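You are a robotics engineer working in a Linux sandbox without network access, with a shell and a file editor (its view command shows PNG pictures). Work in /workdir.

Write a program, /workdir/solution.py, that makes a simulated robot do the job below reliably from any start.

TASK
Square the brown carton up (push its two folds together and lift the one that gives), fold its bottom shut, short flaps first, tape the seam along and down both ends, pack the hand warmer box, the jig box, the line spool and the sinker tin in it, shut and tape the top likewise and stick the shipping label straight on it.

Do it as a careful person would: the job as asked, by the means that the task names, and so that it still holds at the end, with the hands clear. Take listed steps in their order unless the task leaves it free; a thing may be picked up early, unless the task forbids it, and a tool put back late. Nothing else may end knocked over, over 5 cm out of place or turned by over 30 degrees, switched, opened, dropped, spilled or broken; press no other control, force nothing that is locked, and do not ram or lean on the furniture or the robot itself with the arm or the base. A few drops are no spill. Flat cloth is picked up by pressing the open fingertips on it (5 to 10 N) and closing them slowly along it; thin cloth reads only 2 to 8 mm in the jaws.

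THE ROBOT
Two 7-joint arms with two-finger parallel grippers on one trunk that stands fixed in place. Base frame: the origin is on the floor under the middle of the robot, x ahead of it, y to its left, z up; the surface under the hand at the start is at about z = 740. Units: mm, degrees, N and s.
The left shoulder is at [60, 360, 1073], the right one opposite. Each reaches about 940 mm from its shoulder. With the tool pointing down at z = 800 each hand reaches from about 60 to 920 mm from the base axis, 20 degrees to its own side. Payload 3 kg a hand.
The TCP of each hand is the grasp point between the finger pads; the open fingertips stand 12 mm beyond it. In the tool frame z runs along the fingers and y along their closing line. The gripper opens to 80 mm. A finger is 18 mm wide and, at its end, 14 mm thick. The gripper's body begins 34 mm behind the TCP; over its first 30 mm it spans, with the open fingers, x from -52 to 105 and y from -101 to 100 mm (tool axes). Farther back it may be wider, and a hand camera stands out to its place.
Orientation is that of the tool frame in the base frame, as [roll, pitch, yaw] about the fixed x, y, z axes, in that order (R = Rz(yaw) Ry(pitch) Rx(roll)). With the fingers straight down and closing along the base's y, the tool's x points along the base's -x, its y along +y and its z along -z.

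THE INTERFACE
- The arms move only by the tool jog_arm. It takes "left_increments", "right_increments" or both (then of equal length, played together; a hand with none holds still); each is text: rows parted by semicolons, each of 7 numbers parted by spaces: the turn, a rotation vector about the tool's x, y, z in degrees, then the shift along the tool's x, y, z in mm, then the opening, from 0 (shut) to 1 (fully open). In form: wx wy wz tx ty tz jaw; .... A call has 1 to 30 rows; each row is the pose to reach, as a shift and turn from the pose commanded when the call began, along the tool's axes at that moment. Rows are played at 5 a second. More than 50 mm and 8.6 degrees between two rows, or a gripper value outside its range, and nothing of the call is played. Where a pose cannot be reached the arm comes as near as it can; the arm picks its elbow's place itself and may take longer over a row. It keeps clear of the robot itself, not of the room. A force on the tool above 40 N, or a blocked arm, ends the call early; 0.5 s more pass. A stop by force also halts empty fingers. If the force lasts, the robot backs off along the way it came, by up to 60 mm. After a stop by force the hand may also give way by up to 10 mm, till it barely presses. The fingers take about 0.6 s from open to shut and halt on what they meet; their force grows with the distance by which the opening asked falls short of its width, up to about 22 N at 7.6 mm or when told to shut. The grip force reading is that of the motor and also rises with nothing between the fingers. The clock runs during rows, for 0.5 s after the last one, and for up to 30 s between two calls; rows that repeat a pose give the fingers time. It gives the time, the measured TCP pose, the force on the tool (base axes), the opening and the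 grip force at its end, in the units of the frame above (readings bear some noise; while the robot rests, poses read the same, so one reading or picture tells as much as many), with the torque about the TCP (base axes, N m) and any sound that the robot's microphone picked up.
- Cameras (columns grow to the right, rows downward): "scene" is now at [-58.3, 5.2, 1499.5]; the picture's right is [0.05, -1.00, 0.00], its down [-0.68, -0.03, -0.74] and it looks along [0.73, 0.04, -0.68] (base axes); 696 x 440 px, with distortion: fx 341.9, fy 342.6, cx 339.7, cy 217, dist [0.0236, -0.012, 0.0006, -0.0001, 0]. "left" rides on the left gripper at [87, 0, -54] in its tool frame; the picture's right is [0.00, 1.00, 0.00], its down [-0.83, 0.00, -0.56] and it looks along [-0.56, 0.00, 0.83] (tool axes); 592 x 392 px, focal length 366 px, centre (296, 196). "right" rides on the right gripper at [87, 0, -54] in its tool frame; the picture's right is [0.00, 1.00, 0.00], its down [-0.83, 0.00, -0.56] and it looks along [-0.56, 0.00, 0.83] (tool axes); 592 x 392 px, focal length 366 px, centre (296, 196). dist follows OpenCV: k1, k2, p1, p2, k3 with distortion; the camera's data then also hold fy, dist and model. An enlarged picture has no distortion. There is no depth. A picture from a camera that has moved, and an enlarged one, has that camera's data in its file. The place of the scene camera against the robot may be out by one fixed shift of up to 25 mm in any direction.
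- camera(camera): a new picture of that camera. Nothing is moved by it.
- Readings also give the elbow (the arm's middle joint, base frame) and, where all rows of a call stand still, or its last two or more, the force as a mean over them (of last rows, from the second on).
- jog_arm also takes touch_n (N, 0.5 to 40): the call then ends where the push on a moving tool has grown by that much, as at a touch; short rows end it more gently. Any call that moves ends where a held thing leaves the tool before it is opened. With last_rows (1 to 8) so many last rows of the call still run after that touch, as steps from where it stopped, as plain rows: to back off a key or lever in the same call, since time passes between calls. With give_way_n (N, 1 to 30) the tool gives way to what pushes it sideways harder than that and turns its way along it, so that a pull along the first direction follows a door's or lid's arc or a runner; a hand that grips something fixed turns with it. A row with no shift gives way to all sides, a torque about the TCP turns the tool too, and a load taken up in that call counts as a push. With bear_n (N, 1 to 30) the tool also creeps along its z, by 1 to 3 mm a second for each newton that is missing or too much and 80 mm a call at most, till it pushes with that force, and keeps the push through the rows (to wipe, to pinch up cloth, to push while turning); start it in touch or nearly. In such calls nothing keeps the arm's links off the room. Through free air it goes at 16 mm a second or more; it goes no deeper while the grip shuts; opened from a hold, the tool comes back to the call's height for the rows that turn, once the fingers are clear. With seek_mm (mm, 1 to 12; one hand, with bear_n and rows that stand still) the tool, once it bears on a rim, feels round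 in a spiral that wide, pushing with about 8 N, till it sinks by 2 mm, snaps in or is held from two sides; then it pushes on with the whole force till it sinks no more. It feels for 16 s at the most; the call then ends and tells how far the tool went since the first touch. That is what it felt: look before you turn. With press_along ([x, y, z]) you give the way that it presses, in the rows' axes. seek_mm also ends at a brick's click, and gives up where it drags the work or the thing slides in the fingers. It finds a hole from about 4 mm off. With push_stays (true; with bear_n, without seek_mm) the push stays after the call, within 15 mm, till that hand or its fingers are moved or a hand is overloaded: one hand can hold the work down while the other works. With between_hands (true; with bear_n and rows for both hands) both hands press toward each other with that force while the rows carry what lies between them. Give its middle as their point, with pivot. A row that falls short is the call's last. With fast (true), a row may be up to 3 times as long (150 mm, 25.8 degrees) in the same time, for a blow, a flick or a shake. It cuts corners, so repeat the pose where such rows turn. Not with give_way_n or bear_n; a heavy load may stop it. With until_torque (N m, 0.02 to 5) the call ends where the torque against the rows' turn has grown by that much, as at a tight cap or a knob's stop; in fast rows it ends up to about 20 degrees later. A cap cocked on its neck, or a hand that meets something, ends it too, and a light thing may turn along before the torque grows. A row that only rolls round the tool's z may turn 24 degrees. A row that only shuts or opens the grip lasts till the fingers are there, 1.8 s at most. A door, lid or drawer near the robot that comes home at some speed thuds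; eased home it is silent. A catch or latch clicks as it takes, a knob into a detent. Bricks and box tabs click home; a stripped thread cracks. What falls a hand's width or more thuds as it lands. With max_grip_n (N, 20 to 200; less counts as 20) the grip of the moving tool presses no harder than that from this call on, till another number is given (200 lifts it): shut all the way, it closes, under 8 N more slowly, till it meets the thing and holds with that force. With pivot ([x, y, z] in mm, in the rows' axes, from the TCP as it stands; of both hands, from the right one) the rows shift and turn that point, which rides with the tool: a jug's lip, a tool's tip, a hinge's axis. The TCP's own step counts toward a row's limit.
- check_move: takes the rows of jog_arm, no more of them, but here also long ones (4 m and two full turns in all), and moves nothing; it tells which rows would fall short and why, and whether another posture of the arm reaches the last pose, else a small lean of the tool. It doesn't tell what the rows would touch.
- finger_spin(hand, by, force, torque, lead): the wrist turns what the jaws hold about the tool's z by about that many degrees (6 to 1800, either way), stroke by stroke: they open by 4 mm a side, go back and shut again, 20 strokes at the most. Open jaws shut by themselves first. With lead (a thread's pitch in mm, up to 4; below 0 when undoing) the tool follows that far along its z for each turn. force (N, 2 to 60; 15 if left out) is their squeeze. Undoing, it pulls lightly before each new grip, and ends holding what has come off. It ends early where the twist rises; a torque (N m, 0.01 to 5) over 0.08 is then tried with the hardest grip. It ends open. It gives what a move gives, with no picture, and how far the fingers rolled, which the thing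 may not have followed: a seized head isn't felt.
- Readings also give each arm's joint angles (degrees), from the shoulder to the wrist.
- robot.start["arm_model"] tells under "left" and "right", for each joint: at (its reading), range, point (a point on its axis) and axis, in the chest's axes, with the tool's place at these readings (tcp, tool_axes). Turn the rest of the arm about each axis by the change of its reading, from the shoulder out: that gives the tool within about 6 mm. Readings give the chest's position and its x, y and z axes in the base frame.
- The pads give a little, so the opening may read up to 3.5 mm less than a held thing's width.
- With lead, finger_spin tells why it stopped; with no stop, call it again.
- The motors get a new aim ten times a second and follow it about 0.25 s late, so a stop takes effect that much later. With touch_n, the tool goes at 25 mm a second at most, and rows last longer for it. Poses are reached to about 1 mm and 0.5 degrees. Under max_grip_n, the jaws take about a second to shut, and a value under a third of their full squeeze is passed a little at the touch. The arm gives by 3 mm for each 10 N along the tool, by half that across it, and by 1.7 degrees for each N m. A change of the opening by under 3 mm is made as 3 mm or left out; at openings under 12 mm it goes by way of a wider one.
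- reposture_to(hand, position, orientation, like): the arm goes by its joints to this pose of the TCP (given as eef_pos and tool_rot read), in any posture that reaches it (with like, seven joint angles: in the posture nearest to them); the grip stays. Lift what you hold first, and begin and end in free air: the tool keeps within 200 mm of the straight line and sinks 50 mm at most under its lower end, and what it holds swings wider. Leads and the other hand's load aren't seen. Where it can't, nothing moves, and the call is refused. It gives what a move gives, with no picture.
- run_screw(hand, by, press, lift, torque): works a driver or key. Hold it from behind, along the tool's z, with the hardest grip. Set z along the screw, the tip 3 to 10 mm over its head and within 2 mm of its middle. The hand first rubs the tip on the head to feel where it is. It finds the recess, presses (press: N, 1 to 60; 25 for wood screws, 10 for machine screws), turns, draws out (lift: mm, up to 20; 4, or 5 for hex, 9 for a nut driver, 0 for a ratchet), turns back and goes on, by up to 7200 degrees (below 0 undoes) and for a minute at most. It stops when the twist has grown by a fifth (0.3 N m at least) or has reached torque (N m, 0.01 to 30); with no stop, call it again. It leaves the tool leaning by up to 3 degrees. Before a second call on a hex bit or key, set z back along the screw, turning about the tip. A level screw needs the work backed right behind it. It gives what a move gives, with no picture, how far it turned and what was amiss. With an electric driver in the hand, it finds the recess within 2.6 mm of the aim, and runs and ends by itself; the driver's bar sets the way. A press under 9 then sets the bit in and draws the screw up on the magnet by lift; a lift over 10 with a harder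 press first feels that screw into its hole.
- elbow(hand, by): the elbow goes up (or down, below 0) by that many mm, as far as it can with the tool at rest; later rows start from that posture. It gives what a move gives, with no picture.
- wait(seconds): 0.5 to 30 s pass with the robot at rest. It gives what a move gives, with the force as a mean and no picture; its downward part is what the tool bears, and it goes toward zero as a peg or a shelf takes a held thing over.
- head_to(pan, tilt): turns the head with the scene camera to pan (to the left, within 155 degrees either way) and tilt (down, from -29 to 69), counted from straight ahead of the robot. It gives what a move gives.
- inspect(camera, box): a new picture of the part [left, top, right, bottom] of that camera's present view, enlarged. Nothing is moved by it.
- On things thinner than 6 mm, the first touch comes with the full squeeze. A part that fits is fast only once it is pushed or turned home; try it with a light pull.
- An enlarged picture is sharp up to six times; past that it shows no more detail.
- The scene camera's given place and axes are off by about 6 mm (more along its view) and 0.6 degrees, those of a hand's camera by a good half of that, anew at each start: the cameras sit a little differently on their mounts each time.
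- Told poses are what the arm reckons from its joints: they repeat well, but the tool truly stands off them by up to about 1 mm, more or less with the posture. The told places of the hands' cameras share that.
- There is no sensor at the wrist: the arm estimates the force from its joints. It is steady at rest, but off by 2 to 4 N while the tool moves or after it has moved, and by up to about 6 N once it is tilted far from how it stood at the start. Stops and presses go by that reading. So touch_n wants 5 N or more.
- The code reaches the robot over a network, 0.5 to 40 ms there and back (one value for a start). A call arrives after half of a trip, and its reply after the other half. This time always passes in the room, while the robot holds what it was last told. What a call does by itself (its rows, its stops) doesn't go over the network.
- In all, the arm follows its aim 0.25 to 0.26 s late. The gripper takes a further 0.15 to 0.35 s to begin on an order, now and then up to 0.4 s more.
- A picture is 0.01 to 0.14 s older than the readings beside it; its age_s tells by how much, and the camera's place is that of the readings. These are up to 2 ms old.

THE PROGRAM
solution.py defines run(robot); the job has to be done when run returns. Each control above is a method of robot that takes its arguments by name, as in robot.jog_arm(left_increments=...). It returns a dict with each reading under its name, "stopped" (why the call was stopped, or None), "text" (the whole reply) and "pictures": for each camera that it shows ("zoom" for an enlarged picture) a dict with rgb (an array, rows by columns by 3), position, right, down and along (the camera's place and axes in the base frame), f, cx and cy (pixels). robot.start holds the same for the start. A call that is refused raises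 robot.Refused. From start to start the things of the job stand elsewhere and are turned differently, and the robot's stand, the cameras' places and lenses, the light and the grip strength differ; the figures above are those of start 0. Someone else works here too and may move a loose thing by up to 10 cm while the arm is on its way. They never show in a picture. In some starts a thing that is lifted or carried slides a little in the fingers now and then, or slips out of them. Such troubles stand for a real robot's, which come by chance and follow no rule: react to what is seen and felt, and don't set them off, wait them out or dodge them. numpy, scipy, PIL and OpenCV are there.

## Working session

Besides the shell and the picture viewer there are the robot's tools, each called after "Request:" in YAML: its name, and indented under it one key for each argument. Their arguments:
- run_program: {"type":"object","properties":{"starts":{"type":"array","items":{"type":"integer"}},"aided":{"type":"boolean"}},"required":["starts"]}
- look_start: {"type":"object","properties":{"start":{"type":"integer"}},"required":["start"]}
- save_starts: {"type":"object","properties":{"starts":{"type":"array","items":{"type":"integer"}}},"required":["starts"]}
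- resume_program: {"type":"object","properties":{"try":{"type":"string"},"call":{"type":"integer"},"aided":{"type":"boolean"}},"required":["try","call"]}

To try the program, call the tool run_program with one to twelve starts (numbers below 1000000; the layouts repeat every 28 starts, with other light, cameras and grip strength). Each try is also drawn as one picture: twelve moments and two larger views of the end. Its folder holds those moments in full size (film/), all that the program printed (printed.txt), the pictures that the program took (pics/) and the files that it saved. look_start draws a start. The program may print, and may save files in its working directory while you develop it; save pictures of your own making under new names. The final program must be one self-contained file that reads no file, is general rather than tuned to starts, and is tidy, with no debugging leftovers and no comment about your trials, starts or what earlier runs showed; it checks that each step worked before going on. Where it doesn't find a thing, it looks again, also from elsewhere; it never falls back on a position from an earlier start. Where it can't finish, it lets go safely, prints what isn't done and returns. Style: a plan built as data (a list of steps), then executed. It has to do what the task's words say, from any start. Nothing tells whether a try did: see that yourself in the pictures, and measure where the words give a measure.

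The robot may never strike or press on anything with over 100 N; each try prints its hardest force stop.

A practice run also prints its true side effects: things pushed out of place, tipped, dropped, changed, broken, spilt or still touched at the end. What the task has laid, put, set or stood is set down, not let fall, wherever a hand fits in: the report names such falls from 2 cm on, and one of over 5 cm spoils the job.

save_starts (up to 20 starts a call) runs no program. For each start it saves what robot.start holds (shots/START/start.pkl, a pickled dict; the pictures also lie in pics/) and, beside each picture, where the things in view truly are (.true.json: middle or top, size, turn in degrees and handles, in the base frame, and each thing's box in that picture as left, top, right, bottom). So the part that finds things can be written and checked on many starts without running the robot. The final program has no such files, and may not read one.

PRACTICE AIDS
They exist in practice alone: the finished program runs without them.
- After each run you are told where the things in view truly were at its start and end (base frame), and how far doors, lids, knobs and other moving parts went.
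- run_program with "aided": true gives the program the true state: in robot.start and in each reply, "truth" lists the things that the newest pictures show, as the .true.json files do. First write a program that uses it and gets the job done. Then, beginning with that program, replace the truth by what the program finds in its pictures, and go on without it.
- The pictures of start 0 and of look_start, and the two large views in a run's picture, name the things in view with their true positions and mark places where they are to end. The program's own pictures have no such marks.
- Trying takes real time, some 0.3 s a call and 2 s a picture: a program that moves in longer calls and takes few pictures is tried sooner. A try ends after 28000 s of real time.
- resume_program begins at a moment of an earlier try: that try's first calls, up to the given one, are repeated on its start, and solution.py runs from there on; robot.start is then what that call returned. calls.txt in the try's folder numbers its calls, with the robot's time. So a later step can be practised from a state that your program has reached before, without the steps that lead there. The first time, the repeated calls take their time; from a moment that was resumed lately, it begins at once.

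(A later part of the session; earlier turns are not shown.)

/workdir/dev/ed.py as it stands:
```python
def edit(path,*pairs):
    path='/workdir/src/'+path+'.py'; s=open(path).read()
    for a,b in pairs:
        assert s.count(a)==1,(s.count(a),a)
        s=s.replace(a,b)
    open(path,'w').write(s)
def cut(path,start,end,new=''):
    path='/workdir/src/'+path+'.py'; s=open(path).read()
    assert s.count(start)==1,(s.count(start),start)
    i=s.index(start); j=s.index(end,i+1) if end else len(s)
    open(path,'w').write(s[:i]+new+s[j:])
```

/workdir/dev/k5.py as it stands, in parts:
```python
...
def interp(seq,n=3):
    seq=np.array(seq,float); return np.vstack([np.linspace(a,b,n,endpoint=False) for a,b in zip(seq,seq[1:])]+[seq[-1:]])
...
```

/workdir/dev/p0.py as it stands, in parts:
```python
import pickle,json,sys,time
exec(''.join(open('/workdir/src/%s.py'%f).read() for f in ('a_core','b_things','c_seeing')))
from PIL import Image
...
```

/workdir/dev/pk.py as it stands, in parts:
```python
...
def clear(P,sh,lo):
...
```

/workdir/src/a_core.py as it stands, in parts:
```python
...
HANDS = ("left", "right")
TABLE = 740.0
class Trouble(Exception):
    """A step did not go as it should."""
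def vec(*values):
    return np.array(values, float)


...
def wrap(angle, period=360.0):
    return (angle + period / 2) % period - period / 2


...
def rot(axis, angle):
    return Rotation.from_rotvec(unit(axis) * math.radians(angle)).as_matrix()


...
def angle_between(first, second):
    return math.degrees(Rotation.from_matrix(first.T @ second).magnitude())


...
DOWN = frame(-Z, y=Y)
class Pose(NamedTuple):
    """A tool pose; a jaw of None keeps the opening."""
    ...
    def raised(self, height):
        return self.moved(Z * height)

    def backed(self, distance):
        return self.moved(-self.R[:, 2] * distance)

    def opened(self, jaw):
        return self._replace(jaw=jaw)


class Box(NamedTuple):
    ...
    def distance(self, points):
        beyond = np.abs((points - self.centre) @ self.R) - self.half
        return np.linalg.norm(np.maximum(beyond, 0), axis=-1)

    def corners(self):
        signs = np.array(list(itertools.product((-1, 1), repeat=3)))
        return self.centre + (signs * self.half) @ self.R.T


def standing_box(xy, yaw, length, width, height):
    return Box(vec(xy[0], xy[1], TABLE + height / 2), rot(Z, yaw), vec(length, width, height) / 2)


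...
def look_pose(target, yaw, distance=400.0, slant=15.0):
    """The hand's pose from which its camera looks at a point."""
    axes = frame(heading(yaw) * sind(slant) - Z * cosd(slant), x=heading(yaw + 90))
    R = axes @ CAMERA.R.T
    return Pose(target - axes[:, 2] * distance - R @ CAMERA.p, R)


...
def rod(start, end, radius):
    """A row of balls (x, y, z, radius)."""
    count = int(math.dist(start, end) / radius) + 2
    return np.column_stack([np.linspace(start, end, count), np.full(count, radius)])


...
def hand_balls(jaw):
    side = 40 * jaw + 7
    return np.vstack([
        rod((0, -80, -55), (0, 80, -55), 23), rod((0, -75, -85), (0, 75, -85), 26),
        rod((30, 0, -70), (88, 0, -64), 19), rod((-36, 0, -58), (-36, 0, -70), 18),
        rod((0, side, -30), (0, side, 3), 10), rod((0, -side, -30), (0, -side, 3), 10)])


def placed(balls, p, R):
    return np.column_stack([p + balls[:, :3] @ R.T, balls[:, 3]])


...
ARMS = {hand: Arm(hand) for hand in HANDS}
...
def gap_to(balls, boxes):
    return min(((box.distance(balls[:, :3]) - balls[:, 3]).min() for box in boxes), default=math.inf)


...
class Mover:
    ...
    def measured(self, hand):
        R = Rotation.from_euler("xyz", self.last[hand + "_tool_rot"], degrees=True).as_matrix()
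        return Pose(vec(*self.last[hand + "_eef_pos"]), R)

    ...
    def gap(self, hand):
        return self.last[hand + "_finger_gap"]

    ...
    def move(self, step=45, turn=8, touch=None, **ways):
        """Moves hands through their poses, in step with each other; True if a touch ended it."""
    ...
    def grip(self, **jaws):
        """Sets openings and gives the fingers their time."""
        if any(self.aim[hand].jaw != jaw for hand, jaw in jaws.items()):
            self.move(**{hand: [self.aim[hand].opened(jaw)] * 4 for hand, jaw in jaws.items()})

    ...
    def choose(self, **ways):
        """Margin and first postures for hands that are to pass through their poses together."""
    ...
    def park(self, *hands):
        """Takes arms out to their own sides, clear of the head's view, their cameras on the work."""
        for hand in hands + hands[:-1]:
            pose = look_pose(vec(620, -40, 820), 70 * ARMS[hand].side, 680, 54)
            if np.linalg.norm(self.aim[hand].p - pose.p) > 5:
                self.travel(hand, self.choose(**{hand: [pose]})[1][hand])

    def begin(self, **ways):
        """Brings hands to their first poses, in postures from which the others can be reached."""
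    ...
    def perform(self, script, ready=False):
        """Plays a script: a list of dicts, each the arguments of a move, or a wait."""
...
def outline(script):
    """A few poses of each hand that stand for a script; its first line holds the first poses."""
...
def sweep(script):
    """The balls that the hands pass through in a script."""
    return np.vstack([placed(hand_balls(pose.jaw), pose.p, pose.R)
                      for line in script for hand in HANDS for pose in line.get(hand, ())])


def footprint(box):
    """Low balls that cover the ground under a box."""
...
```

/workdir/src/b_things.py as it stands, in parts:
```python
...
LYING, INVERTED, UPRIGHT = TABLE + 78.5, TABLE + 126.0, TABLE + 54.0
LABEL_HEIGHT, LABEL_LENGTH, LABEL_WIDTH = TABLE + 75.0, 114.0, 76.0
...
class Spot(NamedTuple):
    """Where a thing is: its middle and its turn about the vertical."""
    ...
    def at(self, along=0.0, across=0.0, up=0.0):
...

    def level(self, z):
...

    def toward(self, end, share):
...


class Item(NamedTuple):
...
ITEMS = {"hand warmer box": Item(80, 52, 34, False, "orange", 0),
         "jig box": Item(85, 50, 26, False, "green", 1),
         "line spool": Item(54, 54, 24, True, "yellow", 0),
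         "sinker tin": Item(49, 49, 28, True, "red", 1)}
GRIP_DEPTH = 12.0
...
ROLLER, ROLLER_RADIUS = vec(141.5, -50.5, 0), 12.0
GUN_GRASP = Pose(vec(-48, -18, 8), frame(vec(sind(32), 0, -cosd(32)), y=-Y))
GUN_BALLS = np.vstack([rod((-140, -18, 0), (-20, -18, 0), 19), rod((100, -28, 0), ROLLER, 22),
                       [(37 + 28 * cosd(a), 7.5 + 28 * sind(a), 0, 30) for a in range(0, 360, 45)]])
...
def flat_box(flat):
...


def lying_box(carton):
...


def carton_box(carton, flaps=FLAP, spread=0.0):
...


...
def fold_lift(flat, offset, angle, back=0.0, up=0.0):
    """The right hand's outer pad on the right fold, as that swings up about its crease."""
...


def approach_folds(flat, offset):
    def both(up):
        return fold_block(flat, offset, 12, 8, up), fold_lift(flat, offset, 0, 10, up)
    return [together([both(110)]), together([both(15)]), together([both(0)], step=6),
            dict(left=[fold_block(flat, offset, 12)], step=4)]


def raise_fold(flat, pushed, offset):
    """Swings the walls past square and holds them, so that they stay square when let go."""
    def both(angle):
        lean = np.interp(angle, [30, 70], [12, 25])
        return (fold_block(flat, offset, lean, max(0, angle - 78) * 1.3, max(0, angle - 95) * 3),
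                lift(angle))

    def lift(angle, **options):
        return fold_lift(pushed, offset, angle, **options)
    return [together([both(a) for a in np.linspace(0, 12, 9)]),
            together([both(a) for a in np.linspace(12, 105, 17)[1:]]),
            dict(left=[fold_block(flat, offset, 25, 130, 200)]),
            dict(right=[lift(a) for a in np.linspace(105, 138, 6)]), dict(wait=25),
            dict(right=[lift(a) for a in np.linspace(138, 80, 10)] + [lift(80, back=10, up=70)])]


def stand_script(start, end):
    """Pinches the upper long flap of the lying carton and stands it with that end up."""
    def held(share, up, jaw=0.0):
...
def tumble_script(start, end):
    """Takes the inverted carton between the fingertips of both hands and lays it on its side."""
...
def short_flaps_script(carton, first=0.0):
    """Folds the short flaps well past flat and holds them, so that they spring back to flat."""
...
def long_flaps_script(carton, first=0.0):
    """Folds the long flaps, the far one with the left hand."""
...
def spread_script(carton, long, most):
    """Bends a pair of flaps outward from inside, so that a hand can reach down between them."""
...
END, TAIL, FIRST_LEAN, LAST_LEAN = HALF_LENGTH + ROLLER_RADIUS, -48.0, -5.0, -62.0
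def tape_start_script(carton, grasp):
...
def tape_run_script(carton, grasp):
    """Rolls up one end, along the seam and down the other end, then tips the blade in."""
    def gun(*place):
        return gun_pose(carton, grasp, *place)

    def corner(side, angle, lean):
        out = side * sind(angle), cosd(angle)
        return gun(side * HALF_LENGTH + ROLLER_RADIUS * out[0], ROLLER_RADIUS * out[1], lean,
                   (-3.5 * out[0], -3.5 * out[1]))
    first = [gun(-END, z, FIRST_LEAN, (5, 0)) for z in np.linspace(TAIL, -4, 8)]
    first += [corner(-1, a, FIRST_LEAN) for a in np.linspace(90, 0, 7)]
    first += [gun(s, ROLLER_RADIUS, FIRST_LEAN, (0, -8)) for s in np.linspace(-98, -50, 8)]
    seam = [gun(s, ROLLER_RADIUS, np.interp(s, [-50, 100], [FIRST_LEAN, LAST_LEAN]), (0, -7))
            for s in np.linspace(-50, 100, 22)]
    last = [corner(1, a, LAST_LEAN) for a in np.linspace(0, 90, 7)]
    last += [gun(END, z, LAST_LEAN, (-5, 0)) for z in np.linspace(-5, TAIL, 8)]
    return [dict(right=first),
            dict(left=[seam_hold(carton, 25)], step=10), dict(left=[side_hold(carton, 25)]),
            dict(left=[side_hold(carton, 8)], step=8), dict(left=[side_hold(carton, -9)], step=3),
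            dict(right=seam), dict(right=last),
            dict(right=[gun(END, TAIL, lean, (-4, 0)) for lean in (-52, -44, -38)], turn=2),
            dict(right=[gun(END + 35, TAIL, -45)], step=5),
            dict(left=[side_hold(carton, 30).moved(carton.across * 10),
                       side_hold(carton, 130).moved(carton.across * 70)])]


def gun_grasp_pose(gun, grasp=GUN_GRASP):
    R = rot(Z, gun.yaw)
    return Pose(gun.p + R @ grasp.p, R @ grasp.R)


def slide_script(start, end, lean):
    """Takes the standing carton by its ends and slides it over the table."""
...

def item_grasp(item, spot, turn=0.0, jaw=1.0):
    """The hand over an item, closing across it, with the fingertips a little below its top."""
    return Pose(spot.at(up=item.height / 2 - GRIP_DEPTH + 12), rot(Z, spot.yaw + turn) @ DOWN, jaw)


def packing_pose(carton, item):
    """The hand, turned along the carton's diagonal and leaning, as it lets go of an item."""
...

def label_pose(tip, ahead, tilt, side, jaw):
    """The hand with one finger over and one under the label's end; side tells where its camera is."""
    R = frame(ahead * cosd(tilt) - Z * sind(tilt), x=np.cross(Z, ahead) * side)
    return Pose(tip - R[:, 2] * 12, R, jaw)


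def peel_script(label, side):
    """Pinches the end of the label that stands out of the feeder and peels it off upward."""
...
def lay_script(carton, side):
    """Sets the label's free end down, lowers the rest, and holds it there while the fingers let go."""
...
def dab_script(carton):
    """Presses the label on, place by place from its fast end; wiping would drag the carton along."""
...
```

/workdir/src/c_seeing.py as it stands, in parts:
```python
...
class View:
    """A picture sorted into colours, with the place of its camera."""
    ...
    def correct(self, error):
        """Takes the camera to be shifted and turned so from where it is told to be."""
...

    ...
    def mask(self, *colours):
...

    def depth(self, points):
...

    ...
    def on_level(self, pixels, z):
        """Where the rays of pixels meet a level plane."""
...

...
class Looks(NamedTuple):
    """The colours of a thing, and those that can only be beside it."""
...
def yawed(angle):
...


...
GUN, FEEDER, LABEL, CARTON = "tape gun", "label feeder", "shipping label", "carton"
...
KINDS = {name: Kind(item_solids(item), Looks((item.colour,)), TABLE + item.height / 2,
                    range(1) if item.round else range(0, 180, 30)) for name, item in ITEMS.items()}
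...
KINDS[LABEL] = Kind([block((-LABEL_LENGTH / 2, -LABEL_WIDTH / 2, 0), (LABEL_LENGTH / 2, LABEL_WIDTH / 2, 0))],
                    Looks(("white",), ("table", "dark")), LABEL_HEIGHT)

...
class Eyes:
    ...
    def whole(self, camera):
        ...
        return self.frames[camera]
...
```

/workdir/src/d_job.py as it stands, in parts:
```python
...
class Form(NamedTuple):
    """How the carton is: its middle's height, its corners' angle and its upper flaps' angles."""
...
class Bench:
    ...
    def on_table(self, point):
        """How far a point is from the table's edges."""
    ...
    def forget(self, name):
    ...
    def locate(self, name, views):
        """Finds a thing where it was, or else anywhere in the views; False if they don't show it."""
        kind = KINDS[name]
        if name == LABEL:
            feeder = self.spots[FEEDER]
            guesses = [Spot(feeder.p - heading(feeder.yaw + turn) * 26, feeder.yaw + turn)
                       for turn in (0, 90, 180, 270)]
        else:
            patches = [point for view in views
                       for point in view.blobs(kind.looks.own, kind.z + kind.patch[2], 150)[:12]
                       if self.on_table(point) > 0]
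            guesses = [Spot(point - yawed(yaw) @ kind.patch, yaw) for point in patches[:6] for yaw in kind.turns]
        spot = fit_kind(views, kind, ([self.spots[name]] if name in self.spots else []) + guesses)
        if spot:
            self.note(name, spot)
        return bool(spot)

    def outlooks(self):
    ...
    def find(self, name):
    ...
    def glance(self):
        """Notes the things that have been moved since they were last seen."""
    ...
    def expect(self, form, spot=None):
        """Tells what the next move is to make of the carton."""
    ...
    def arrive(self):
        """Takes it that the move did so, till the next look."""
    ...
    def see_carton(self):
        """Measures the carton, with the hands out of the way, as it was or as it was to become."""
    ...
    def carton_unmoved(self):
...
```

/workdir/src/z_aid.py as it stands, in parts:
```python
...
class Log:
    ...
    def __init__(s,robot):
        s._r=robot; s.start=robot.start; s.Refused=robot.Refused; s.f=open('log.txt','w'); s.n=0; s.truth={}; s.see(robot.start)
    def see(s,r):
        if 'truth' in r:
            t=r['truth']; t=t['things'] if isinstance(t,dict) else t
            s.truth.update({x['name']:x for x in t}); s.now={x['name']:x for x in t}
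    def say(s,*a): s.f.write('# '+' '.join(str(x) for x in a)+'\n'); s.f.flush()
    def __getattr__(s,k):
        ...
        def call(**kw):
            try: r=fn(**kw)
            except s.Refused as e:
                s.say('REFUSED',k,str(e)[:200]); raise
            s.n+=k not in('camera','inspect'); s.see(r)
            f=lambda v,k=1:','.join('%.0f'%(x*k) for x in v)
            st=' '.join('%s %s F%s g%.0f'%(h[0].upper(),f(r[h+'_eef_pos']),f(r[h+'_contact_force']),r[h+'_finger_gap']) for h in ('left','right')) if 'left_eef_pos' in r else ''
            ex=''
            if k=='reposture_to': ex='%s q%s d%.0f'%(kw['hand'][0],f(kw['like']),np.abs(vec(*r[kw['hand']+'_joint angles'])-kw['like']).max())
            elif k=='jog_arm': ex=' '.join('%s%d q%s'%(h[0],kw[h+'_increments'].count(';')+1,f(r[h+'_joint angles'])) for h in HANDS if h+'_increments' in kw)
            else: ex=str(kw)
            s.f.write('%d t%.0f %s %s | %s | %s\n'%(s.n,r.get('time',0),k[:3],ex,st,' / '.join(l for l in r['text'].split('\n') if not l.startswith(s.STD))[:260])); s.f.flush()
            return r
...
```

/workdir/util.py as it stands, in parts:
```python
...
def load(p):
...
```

```bash
cd /workdir && cat > src/e_work.py <<'E'


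# ---------------------------------------------------------------- the work

SHORT_SPREAD, LONG_SPREAD = 80.0, 88.0


def work_scripts(site):
    """What the hands are to do at the place where the carton stands."""
    inverted, upright = site.level(INVERTED), site.level(UPRIGHT)
    scripts = [long_flaps_script(upright, -52), short_flaps_script(upright, -46),
               long_flaps_script(inverted), short_flaps_script(inverted),
               spread_script(upright, True, LONG_SPREAD), spread_script(upright, False, SHORT_SPREAD)]
    scripts += [packing_script(upright, item) for item in ITEMS.values()]
    return scripts + [tape_start_script(carton, GUN_GRASP) + tape_run_script(carton, GUN_GRASP)
                      for carton in (upright, inverted)]


def carried(start, end):
    """Balls for the ground that the carton passes over."""
    return np.vstack([footprint(standing_box(start.toward(end, share).p, start.toward(end, share).yaw, 207, 200, 0))
                      for share in (0, 0.5, 1)])


class Job(Bench):
    """The steps of the job. Each checks what it did, and can be tried again after Trouble."""

    def __init__(self, robot):
        super().__init__(robot)
        self.site = self.gun_home = None
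        self.offset = 0
        self.reserved = np.zeros((0, 4))
        self.held = dict.fromkeys(HANDS)
        self.grasp = GUN_GRASP

    # ---- choosing places

    def margin(self, *scripts, enough=-math.inf):
        """The least margin of reach in the scripts; it stops at the first that hasn't enough."""
        least = math.inf
        for script in scripts:
            least = min(least, self.mover.choose(**outline(script))[0])
            if least < enough:
                break
        return least

    def fixtures(self):
        return [box for name in (FEEDER, LABEL, "leaflet") for box in self.mover.obstacles.get(name, ())]

    def first_fit(self, options, assess, enough, tries):
        """The first option that assess gives enough, else the best of those tried; None is no try."""
        obstacles = self.mover.obstacles
        self.mover.obstacles = {name: obstacles.get(name, []) for name in (FEEDER, LABEL, "leaflet")}
        best = (-8, None)
        for option in options:
            worth = assess(option)
            if worth is not None:
                best, tries = max(best, (worth, option), key=lambda pair: pair[0]), tries - 1
                if worth >= enough or not tries:
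                    break
        self.mover.obstacles = obstacles
        return best

    def lying_place(self, carton, tries=12):
        """Margin and place for the carton to lie, half way through being turned over."""
        def assess(spot):
            scripts = tumble_script(carton.level(INVERTED), spot), stand_script(spot, self.site.level(UPRIGHT))
            room = gap_to(np.vstack([*map(sweep, scripts), carried(carton, spot)]), self.fixtures())
            if room > 8 and self.on_table(spot.p) > 70:
                return self.margin(*scripts, enough=-8)

        shifts = sorted(itertools.product(range(-50, 71, 30), range(-120, 61, 35)),
                        key=lambda shift: math.dist(shift, (25, -40)))
        return self.first_fit([Spot(carton.p + vec(*shift, 0), yaw).level(LYING)
                               for shift in shifts for yaw in (95,)], assess, 8, tries)

    def choose_site(self):
        """Picks where the carton is to stand, and reserves the room that the work will take."""
        model = np.vstack([*map(sweep, work_scripts(Spot(np.zeros(3), 0))),
                           footprint(standing_box((0, 0), 0, 230, 180, 0))])
        model = model[model[:, 2] - model[:, 3] < TABLE + 130]

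        def assess(site):
            if self.on_table(site.p) < 105 or gap_to(placed(model, site.p, yawed(site.yaw)), self.fixtures()) < 12:
                return None
            self.site = site
            stand = stand_script(self.carton, site.level(INVERTED))
            margin = self.margin(*work_scripts(site), stand, enough=0)
            return margin if margin < 0 else min(margin, self.lying_place(site, 5)[0])

        def awkwardness(site):
            x, y, _ = site.p
            return math.hypot((x - 590) / 60, (y + 60) / 80, max(0, 135 - self.on_table(site.p)) / 20)

        sites = [Spot(vec(x, y, 0), np.interp(x, [590, 680], [118, 125]))
                 for x in range(530, 701, 15) for y in range(-160, 41, 20)]
        self.site = self.first_fit(sorted(sites, key=awkwardness), assess, 5, 25)[1]
        lying = self.site and self.lying_place(self.site)[1]
        if not lying:
            raise Trouble("there is no place to work on the carton")
        self.gun_home = self.spots[GUN]
        self.reserved = np.vstack([
            placed(model, self.site.p, yawed(self.site.yaw)), carried(self.carton, self.site),
            sweep(tumble_script(self.site.level(INVERTED), lying)), carried(self.site, lying),
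            footprint(lying_box(lying)), footprint(carton_box(self.site.level(UPRIGHT), spread=75))])

    def free_spot(self, name, avoid):
        """A near place for a thing that is out of the way and leaves room for the fingers."""
        now = self.spots.get(name) or Spot(self.mover.aim[self.hand_for(name)].p, 0).level(KINDS[name].z)
        others = [(box, 75 if key in ITEMS else 125) for key, boxes in self.mover.obstacles.items()
                  if key not in (name, CARTON) for box in boxes]
        shoulder = ARMS[self.hand_for(name)].shoulder
        yaws = (self.gun_home.yaw,) if name == GUN else (0, 90)
        spots = [Spot(vec(x, y, now.p[2]), yaw) for x in range(400, 881, 20) for y in range(-860, 501, 20)
                 for yaw in yaws if 380 < math.dist((x, y), shoulder[:2]) < 770]
        for spot in sorted(spots, key=lambda spot: math.dist(spot.p, now.p)):
            boxes = self.boxes(name, spot)
            if (all(box.distance(spot.p) > room for box, room in others) and gap_to(avoid, boxes) > 15
                    and all(self.on_table(corner) > 15 for box in boxes for corner in box.corners())):
                return spot
        raise Trouble("there is no free place for the %s" % name)

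    # ---- taking and putting

    @staticmethod
    def hand_for(name):
        return "right" if name == GUN else "left"

    def grasps(self, name, spot, rolls=(0,)):
        if name == GUN:
            return [gun_grasp_pose(spot, self.grasp).opened(0.6)]
        item = ITEMS[name]
        return [item_grasp(item, spot, turn, roll) for roll in rolls
                for turn in range(0, 360, 30 if item.round else 180)]

    def best_grasp(self, name, poses):
        """Worth and index of the pose with room for the hand, within easy reach, and upright if it can be."""
        hand, boxes = self.hand_for(name), self.mover.boxes(ignore=(name,))
        worths = [min(gap_to(placed(hand_balls(pose.jaw), pose.p, pose.R), boxes), 8) * 3
                  - 50 * abs(pose.R[2, 1]) - angle_between(pose.R, DOWN) / 30 for pose in poses]
        return max((worths[k] + min(self.mover.choose(**{hand: [poses[k].raised(130), poses[k]]})[0], 15), k)
                   for k in np.argsort(worths)[::-1][:8])

    def holds(self, hand):
        name = self.held[hand]
        width = 22 if name == GUN else ITEMS[name].width if name in ITEMS else 0
        return abs(self.mover.gap(hand) - width) < 6

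    def check_hold(self, hand):
        if not self.holds(hand):
            raise Trouble("the %s isn't in the fingers" % self.held[hand])

    def take(self, name):
        mover, hand = self.mover, self.hand_for(name)
        if self.held[hand] == name:
            return
        if name not in self.spots:
            self.find(name)
        self.grasp, rolls = GUN_GRASP, (0, -9, 9, -16, 16)
        for _ in range(4):
            spot = self.spots[name]
            choice = self.best_grasp(name, self.grasps(name, spot, rolls))[1]
            grasp = self.grasps(name, spot, rolls)[choice]
            mover.begin(**{hand: [grasp.raised(170 if name == GUN else 130), grasp]})
            if not self.locate(name, [self.eyes.whole(hand)]):
                self.find(name)
            elif math.dist(self.spots[name].p, spot.p) < 12 and abs(self.spots[name].yaw - spot.yaw) < 12:
                break
        else:
            raise Trouble("the %s doesn't stay where it is" % name)
        grasp = self.grasps(name, self.spots[name], rolls)[choice]
        mover.move(**{hand: [grasp.raised(100), grasp.raised(40)]}, step=30)
        if mover.move(**{hand: [grasp]}, touch=9):
            raise Trouble("a finger came down on something beside the %s" % name)
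        mover.grip(**{hand: 0.0})
        self.held[hand] = name
        self.check_hold(hand)
        self.forget(name)
        mover.load[hand] = gun_load(self.grasp) if name == GUN else item_load(ITEMS[name])
        mover.shift(hand, Z * 30, step=8)
        mover.shift(hand, Z * 100, step=25)
        self.check_hold(hand)

    def let_go(self, hand, jaw):
        self.mover.grip(**{hand: jaw})
        self.held[hand] = self.mover.load[hand] = None

    def put(self, name, spot):
        mover, hand = self.mover, self.hand_for(name)
        poses = self.grasps(name, spot)
        pose = poses[self.best_grasp(name, poses)[1]]
        shut = pose.opened(0.0)
        mover.begin(**{hand: [shut.raised(130), shut]})
        self.check_hold(hand)
        mover.move(**{hand: [shut.raised(30)]}, step=25)
        mover.move(**{hand: [shut.raised(-1)]}, touch=8)
        self.let_go(hand, pose.jaw)
        self.note(name, spot)
        mover.shift(hand, Z * 40, step=15)
        mover.shift(hand, Z * (130 if name == GUN else 90))
        if not self.locate(name, [self.eyes.whole(hand)]) or math.dist(self.spots[name].p, spot.p) > 25:
            raise Trouble("the %s isn't where it was put" % name)

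    def make_room(self, *balls):
        """Moves loose things out of the given room, and out of the room that is reserved."""
        avoid = np.vstack([self.reserved, *balls])
        for _ in range(8):
            names = [name for name in (*ITEMS, GUN) if name in self.spots
                     and gap_to(avoid, self.mover.obstacles[name]) < 5]
            if not names:
                return
            name = max(names, key=lambda name: self.best_grasp(name, self.grasps(name, self.spots[name]))[0])
            self.take(name)
            self.put(name, self.free_spot(name, np.vstack([avoid, footprint(self.mover.obstacles[CARTON][0])])))
        raise Trouble("things keep getting in the way")

    # ---- the carton

    def ready(self, script_for, form=None, spot=None):
        """Brings the hands to the start of a script and sees that the carton is still there."""
        for _ in range(3):
            script = script_for(self.carton)
            self.mover.begin(**outline(script))
            if self.carton_unmoved():
                self.expect(form or self.form, spot)
                return script[1:]
            self.see_carton()
        raise Trouble("the carton doesn't stay where it is")

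    def rework(self, script_for, form=None, spot=None):
        """Plays a script on the carton, and looks at what came of it."""
        self.make_room(sweep(script_for(self.carton)))
        self.mover.perform(self.ready(script_for, form, spot), True)
        self.arrive()
        self.see_carton()

    def square_up(self):
        def script_for(flat):
            flat = flat.level(TABLE)
            return approach_folds(flat, offset, first) + raise_fold(flat, flat, offset, first)

        def worth(offset):
            script = approach_folds(flat, offset, first) + raise_fold(flat, flat, offset, first)
            return (min(self.margin(script), 6) + offset / 15
                    + 4 * (gap_to(sweep(script), self.mover.obstacles[GUN]) > 5))

        if self.form.corner > 80:
            return
        flat, first = self.carton.level(TABLE), self.form.corner * (self.form.corner > 8)
        offset = max((0, -15, -30), key=worth)
        self.make_room(sweep(script_for(self.carton)), footprint(flat_box(self.carton)))
        script = self.ready(script_for, Form(LYING))
        flat = self.carton.level(TABLE)
        self.mover.perform(script[:3], True)
        if not self.mover.shift("right", flat.along * 28, touch=6, step=4):
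            raise Trouble("the fingers missed the carton's folds")
        travel = (self.mover.aim["right"].p - fold_lift(flat, offset, first).p) @ flat.along
        self.mover.perform(raise_fold(flat, flat._replace(p=flat.at(travel + 9)), offset, first), True)
        self.arrive()
        self.see_carton()
        if not 80 < self.form.corner < 100:
            raise Trouble("the carton's corners are at %.0f degrees" % self.form.corner)

    def stand(self, z):
        if self.form.z == LYING:
            site = self.site.level(z)
            self.make_room(carried(self.carton, site))
            self.rework(lambda carton: stand_script(carton, site), Form(z), site)
        if self.form.z != z:
            raise Trouble("the carton doesn't stand")

    def lay_down(self):
        if self.form.z == INVERTED:
            self.centre()
            spot = self.lying_place(self.carton)[1]
            if not spot:
                raise Trouble("there is no place to lay the carton")
            self.make_room(carried(self.carton, spot), footprint(lying_box(spot)))
            self.rework(lambda carton: tumble_script(carton, spot), Form(LYING, 90, 90, 90), spot)
        if self.form.z != LYING:
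            raise Trouble("the carton doesn't lie on its side")

    def slide(self, spot):
        spot, lean = spot.level(self.form.z), 45 if self.flaps[1::2].min() > 60 else 70
        self.make_room(carried(self.carton, spot))
        self.rework(lambda carton: slide_script(carton, spot, lean), spot=spot)

    def centre(self):
        """Slides the carton back to its place if it has strayed and the hands can do so."""
        site = self.site.level(self.form.z)
        strayed = math.dist(self.carton.p, site.p) > 22 or abs(self.carton.yaw - site.yaw) > 6
        if strayed and self.flaps[1::2].min() > 60 and self.margin(slide_script(self.carton, site, 45)) > 0:
            self.slide(site)

    def spread(self, long):
        kind, angles = ("long", slice(0, 4, 2)) if long else ("short", slice(1, 4, 2))
        most = LONG_SPREAD if long else SHORT_SPREAD
        if self.flaps[angles].max() > -33:
            self.rework(lambda carton: spread_script(carton, long, most), self.form._replace(**{kind: -0.57 * most}))
        if self.flaps[angles].max() > -33:
            raise Trouble("the %s flaps don't stay apart" % kind)

    def fold(self, long):
        kind, angles = ("long", slice(0, 4, 2)) if long else ("short", slice(1, 4, 2))
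        script, rest, least = (long_flaps_script, 52, 35) if long else (short_flaps_script, 87, 65)
        if self.flaps[angles].min() < least:
            self.centre()
            first = min(self.flaps[angles].min(), 0)
            self.rework(lambda carton: script(carton, first), self.form._replace(**{kind: rest}))
        if self.flaps[angles].min() < least:
            raise Trouble("the %s flaps don't stay folded" % kind)

    def tape(self, gun_to_home):
        mover = self.mover
        if self.held["right"] is None:
            self.centre()
            place = self.spots.get(GUN)
            self.take(GUN)
        script = self.ready(lambda carton: tape_start_script(carton, self.grasp) + tape_run_script(carton, self.grasp),
                            self.form._replace(long=90, short=90))
        self.check_hold("right")
        mover.perform(script[:4], True)
        hand = mover.measured("right")
        roller = hand.p + hand.R @ self.grasp.R.T @ (ROLLER - self.grasp.p)
        carton = self.carton._replace(p=self.carton.at((roller - self.carton.p) @ self.carton.along + END))
        mover.perform(tape_run_script(carton, self.grasp), True)
        self.arrive()
        mover.park("left")
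        self.put(GUN, self.gun_home if gun_to_home else place)
        self.see_carton()
        if self.form.long < 80:
            raise Trouble("the tape doesn't hold the flaps down")

    def is_inside(self, name):
        self.mover.begin(left=[look_pose(self.carton.p, self.carton.yaw - 90, 330, 12)])
        view = self.eyes.whole("left")
        rows, columns = np.nonzero(view.mask(ITEMS[name].colour))
        points = view.on_level(np.column_stack([columns, rows]), TABLE + 30)
        inside = standing_box(self.carton.p, self.carton.yaw, 200, 150, 100).distance(points) == 0
        return inside.sum() * (view.depth(self.carton.p - Z * 25) / view.f) ** 2 > 150

    def pack(self, name):
        mover, item = self.mover, ITEMS[name]
        if name not in self.spots and self.held["left"] != name and self.is_inside(name):
            return
        self.take(name)
        script = self.ready(lambda carton: packing_script(carton, item))
        self.check_hold("left")
        mover.perform(script[:-1], True)
        mover.move(**script[-1])
        if mover.measured("left").p[2] - packing_pose(self.carton, item).p[2] > 14:
            raise Trouble("the hand doesn't get down into the carton")
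        self.let_go("left", (item.width + 12) / 80)
        mover.shift("left", Z * 50, step=12)
        mover.shift("left", Z * 80)
        inside = self.is_inside(name)
        self.see_carton()
        if not inside:
            raise Trouble("the %s isn't in the carton" % name)

    # ---- the label

    def label_place(self):
        """Where the carton is to stand for its label, and on which side the left hand's camera goes."""
        def assess(option):
            spot, side = option
            peel, lay = peel_script(self.spots[LABEL], side), lay_script(spot, side) + dab_script(spot)
            moved = [slide_script(self.carton, spot, 45)] if spot is not self.carton else []
            body = np.vstack([*map(sweep, [lay] + moved), carried(self.carton, spot)[-99:]])
            if (gap_to(sweep(peel), [carton_box(spot, 3)]) > 12 and self.on_table(spot.p) > 100
                    and gap_to(body, self.fixtures()) > 0):
                return self.margin(peel, lay, *moved, enough=0)

        spots = [Spot(self.carton.p + vec(x, y, 0), yaw) for x in range(-60, 61, 30) for y in range(-240, 181, 30)
                 for yaw in (110, 95)]
        spots.sort(key=lambda spot: math.dist(spot.p, self.carton.p) + abs(spot.yaw - self.carton.yaw))
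        option = self.first_fit(itertools.product([self.carton] + spots, (1, -1)), assess, 8, 30)[1]
        if not option:
            raise Trouble("there is no room to take the label")
        return option

    def stick_label(self):
        mover = self.mover
        for _ in range(3):
            label = self.spots[LABEL]
            spot, side = self.label_place()
            if spot is not self.carton:
                self.slide(spot)
            mover.begin(left=[look_pose(label.p, label.yaw, 260, 20).opened(1.0)])
            views = [self.eyes.whole("left")]
            if not (self.locate(FEEDER, views) and self.locate(LABEL, views)):
                self.find(FEEDER)
                self.find(LABEL)
            elif math.dist(label.p, self.spots[LABEL].p) < 10:
                break
        mover.perform(peel_script(self.spots[LABEL], side))
        self.forget(LABEL)
        mover.load["left"] = rod((0, 0, 20), (0, 0, 90), 40)
        script = self.ready(lambda carton: lay_script(carton, side))
        mover.perform(script, True)
        mover.load["left"] = None
        mover.perform(dab_script(self.carton), True)
        self.see_carton()

    # ---- after trouble

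    def recover(self):
        """Gets the hands clear, and looks at everything anew."""
        mover = self.mover
        for hand in HANDS:
            if self.held[hand] and not self.holds(hand):
                self.forget(self.held[hand])
                self.held[hand] = mover.load[hand] = None
            if not self.held[hand] and mover.aim[hand].jaw < 0.3:
                mover.grip(**{hand: 0.5})
            if mover.aim[hand].p[2] < TABLE + 300:
                mover.move(**{hand: [mover.aim[hand].backed(15).raised(15), mover.aim[hand].backed(30).raised(130)]},
                           step=20)
        self.see_carton()
        self.glance()


PLAN = [
    ("find the things", Job.survey),
    ("choose a place to work", Job.choose_site),
    ("square the carton up", Job.square_up),
    ("stand it bottom up", Job.stand, INVERTED),
    ("fold the short bottom flaps", Job.fold, False),
    ("fold the long bottom flaps", Job.fold, True),
    ("tape the bottom", Job.tape, False),
    ("lay it on its side", Job.lay_down),
    ("stand it upright", Job.stand, UPRIGHT),
    ("bend the short top flaps apart", Job.spread, False),
    ("bend the long top flaps apart", Job.spread, True),
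    *[("pack the " + name, Job.pack, name) for name in ITEMS],
    ("fold the short top flaps", Job.fold, False),
    ("fold the long top flaps", Job.fold, True),
    ("tape the top", Job.tape, True),
    ("stick the label on", Job.stick_label)]
E
python - <<'E'
exec(open('/workdir/dev/ed.py').read())
edit('b_things',
('def approach_folds(flat, offset):','def approach_folds(flat, offset, first):'),
('fold_lift(flat, offset, 0, 10, up)','fold_lift(flat, offset, first, 10, up)'),
('def raise_fold(flat, pushed, offset):','def raise_fold(flat, pushed, offset, first):'),
('np.linspace(0, 12, 9)','np.linspace(first, first + 12, 9)'),('np.linspace(12, 105, 17)','np.linspace(first + 12, 105, 17)'),
('''def item_grasp(item, spot, turn=0.0, jaw=1.0):''','''def item_grasp(item, spot, turn, roll):'''),
('''    return Pose(spot.at(up=item.height / 2 - GRIP_DEPTH + 12), rot(Z, spot.yaw + turn) @ DOWN, jaw)
''','''    R = rot(Z, spot.yaw + turn) @ rot(X, roll) @ DOWN
    return Pose(spot.at(up=item.height / 2 - GRIP_DEPTH) - R[:, 2] * 12, R, min(1.0, (item.width + 24) / 80))


def item_load(item):
    reach, z = (item.length - item.width) / 2, item.height / 2 - GRIP_DEPTH + 12
    return rod((-reach, 0, z), (reach, 0, z), item.width / 2 + 6)
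'''),
('''def label_pose(''','''def packing_script(carton, item):
    pose = packing_pose(carton, item)
    return [dict(left=[pose.raised(150)]), dict(left=[pose.raised(40)], step=20), dict(left=[pose], step=3, touch=7)]


def label_pose('''),
('''def gun_grasp_pose(gun, grasp=GUN_GRASP):''','''def gun_load(grasp):
    return placed(GUN_BALLS, -grasp.R.T @ grasp.p, grasp.R.T)


def gun_grasp_pose(gun, grasp):'''),
('LAST_LEAN, (-5, 0))','LAST_LEAN, (-8, 0))'),
)
edit('c_seeing',('Looks(("white",), ("table", "dark")), LABEL_HEIGHT)','Looks(("white",), ("table", "dark")), LABEL_HEIGHT, range(0, 360, 90))'))
edit('d_job',('''        if spot:
            self.note(name, spot)
''','''        if spot:
            before = self.spots.get(name, spot).yaw
            self.note(name, spot._replace(yaw=before + wrap(spot.yaw - before, kind.turns.stop)))
'''))
edit('z_aid',("s.n+=k not in('camera','inspect'); s.see(r)","s.n+=1; s.see(r)"))
open('/workdir/src/z_run.py','w').write('''
import pickle,traceback,time,os
TN={GUN:'blue tape gun'}
class Dev(Job):
    def note(s,name,spot):
        Job.note(s,name,spot); t=s.mover.robot.now.get(TN.get(name,name)) if hasattr(s.mover.robot,'now') else None
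        if t: s.mover.robot.say('SEEN',name,(spot.p-t['centre']).round(1),round(wrap(spot.yaw-t['yaw']-90*(name in(LABEL,FEEDER)),KINDS[name].turns.stop),1))
    def note_carton(s,form,values):
        Job.note_carton(s,form,values); T=s.mover.robot.recent(); e=''
        t=T.get('brown carton')
        if t:
            o=vec(*t['centre']); a=Spot(o,t['yaw']%180)
            if form.z!=LYING: o=o+a.across*76.75*np.sign((s.carton.p-o)@a.across)
            e='err %s %.1f'%((s.carton.p-o)[:2].round(1),wrap(s.carton.yaw-a.yaw,180))
        msg='  C %s %s'%(' '.join('%.0f'%v for v in values),e)+' '+angles(T)
        s.mover.robot.say(msg); print(msg)
KEEP=('table','spots','carton','form','flaps','expected','heading_for','site','gun_home','reserved','held','grasp')
def dump(v):
    if isinstance(v,tuple) and hasattr(v,'_fields'): return ('NT',type(v).__name__,[dump(x) for x in v])
    if isinstance(v,dict): return {k:dump(x) for k,x in v.items()}
    if isinstance(v,list): return [dump(x) for x in v]
    return v
def undump(v):
    if isinstance(v,tuple) and len(v)==3 and isinstance(v[0],str) and v[0]=='NT': return globals()[v[1]](*[undump(x) for x in v[2]])
    if isinstance(v,dict): return {k:undump(x) for k,x in v.items()}
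    if isinstance(v,list): return [undump(x) for x in v]
    return v
def run(robot):
    r=Log(robot); first=0
    if RESUME:
        S=undump(pickle.load(open(RESUME,'rb'))); first=S['k']; r.n=S['n']
        r.start=dict(robot.start,pictures=S['pics'])
    job=Dev(r)
    if RESUME:
        job.__dict__.update(S['job']); job.mover.obstacles=S['obs']; job.mover.load=S['load']; job.mover.aim=S['aim']; job.eyes.errors=S['err']
        job.eyes.frames['scene']=View('scene',S['head'],None); job.eyes.frames['scene'].correct(S['err']['scene']); r.head=S['head']
    for k,(title,action,*args) in enumerate(PLAN):
        if k<first: continue
        pickle.dump(dump(dict(k=k,n=r.n,job={a:getattr(job,a,None) for a in KEEP},obs=job.mover.obstacles,load=job.mover.load,aim=job.mover.aim,err=job.eyes.errors,pics=r.start['pictures'],head=r.head)),open('state%d.pkl'%k,'wb'))
        if k>LAST: break
        r.say('STEP',k,title); t0=time.time(); n0=r.n
        for attempt in range(TRIES):
            try:
                if attempt: job.recover()
                action(job,*args); break
            except (Trouble,robot.Refused) as e: print('  TROUBLE #%d'%r.n,title,e); r.say('TROUBLE',e)
            except Exception: print(traceback.format_exc()[-700:]); return
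        else: return
        print(k,title,'@%d'%n0,'%.0fs'%(time.time()-t0),*sorted(set(h[7:] for h in job.mover.heard)),*([job.site.p[:2],round(job.site.yaw)] if k==1 else [])); job.mover.heard.clear()
''')
edit('z_aid',("s.n=0; s.truth={};","s.n=0; s.truth={}; s.hist=[]; s.head=None;"),
("s.now={x['name']:x for x in t}","s.now={x['name']:x for x in t}; s.hist.append((s.n,s.now))\n    def recent(s):\n        return {k:v for n,T in s.hist if n>s.n-3 for k,v in T.items()}"),
("            s.n+=1; s.see(r)\n","            s.n+=1; s.see(r)\n            if k=='camera' and kw['camera']=='scene': s.head=r['pictures']['scene']\n"))
E
cat > mk.sh <<'E'
#!/bin/bash
# mk.sh LAST TRIES [run step]
cd /workdir
R=None; [ -n "$3" ] && R="'$(ls -d /workdir/runs/$3*)/state$4.pkl'"
{ cat src/a_core.py src/b_things.py src/c_seeing.py src/d_job.py src/e_work.py src/z_aid.py src/z_run.py; echo "LAST=$1; TRIES=$2; RESUME=$R"; } > solution.py
python -c "import ast;ast.parse(open('solution.py').read())"
E
chmod +x mk.sh; sed -i 's/if hasattr(s.mover.robot,.now.) else None/if "now" in s.mover.robot.__dict__ else None/' src/z_run.py; ./mk.sh 99 1; python -m pyflakes solution.py 2>/dev/null | head
```

```text
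(no output)
```

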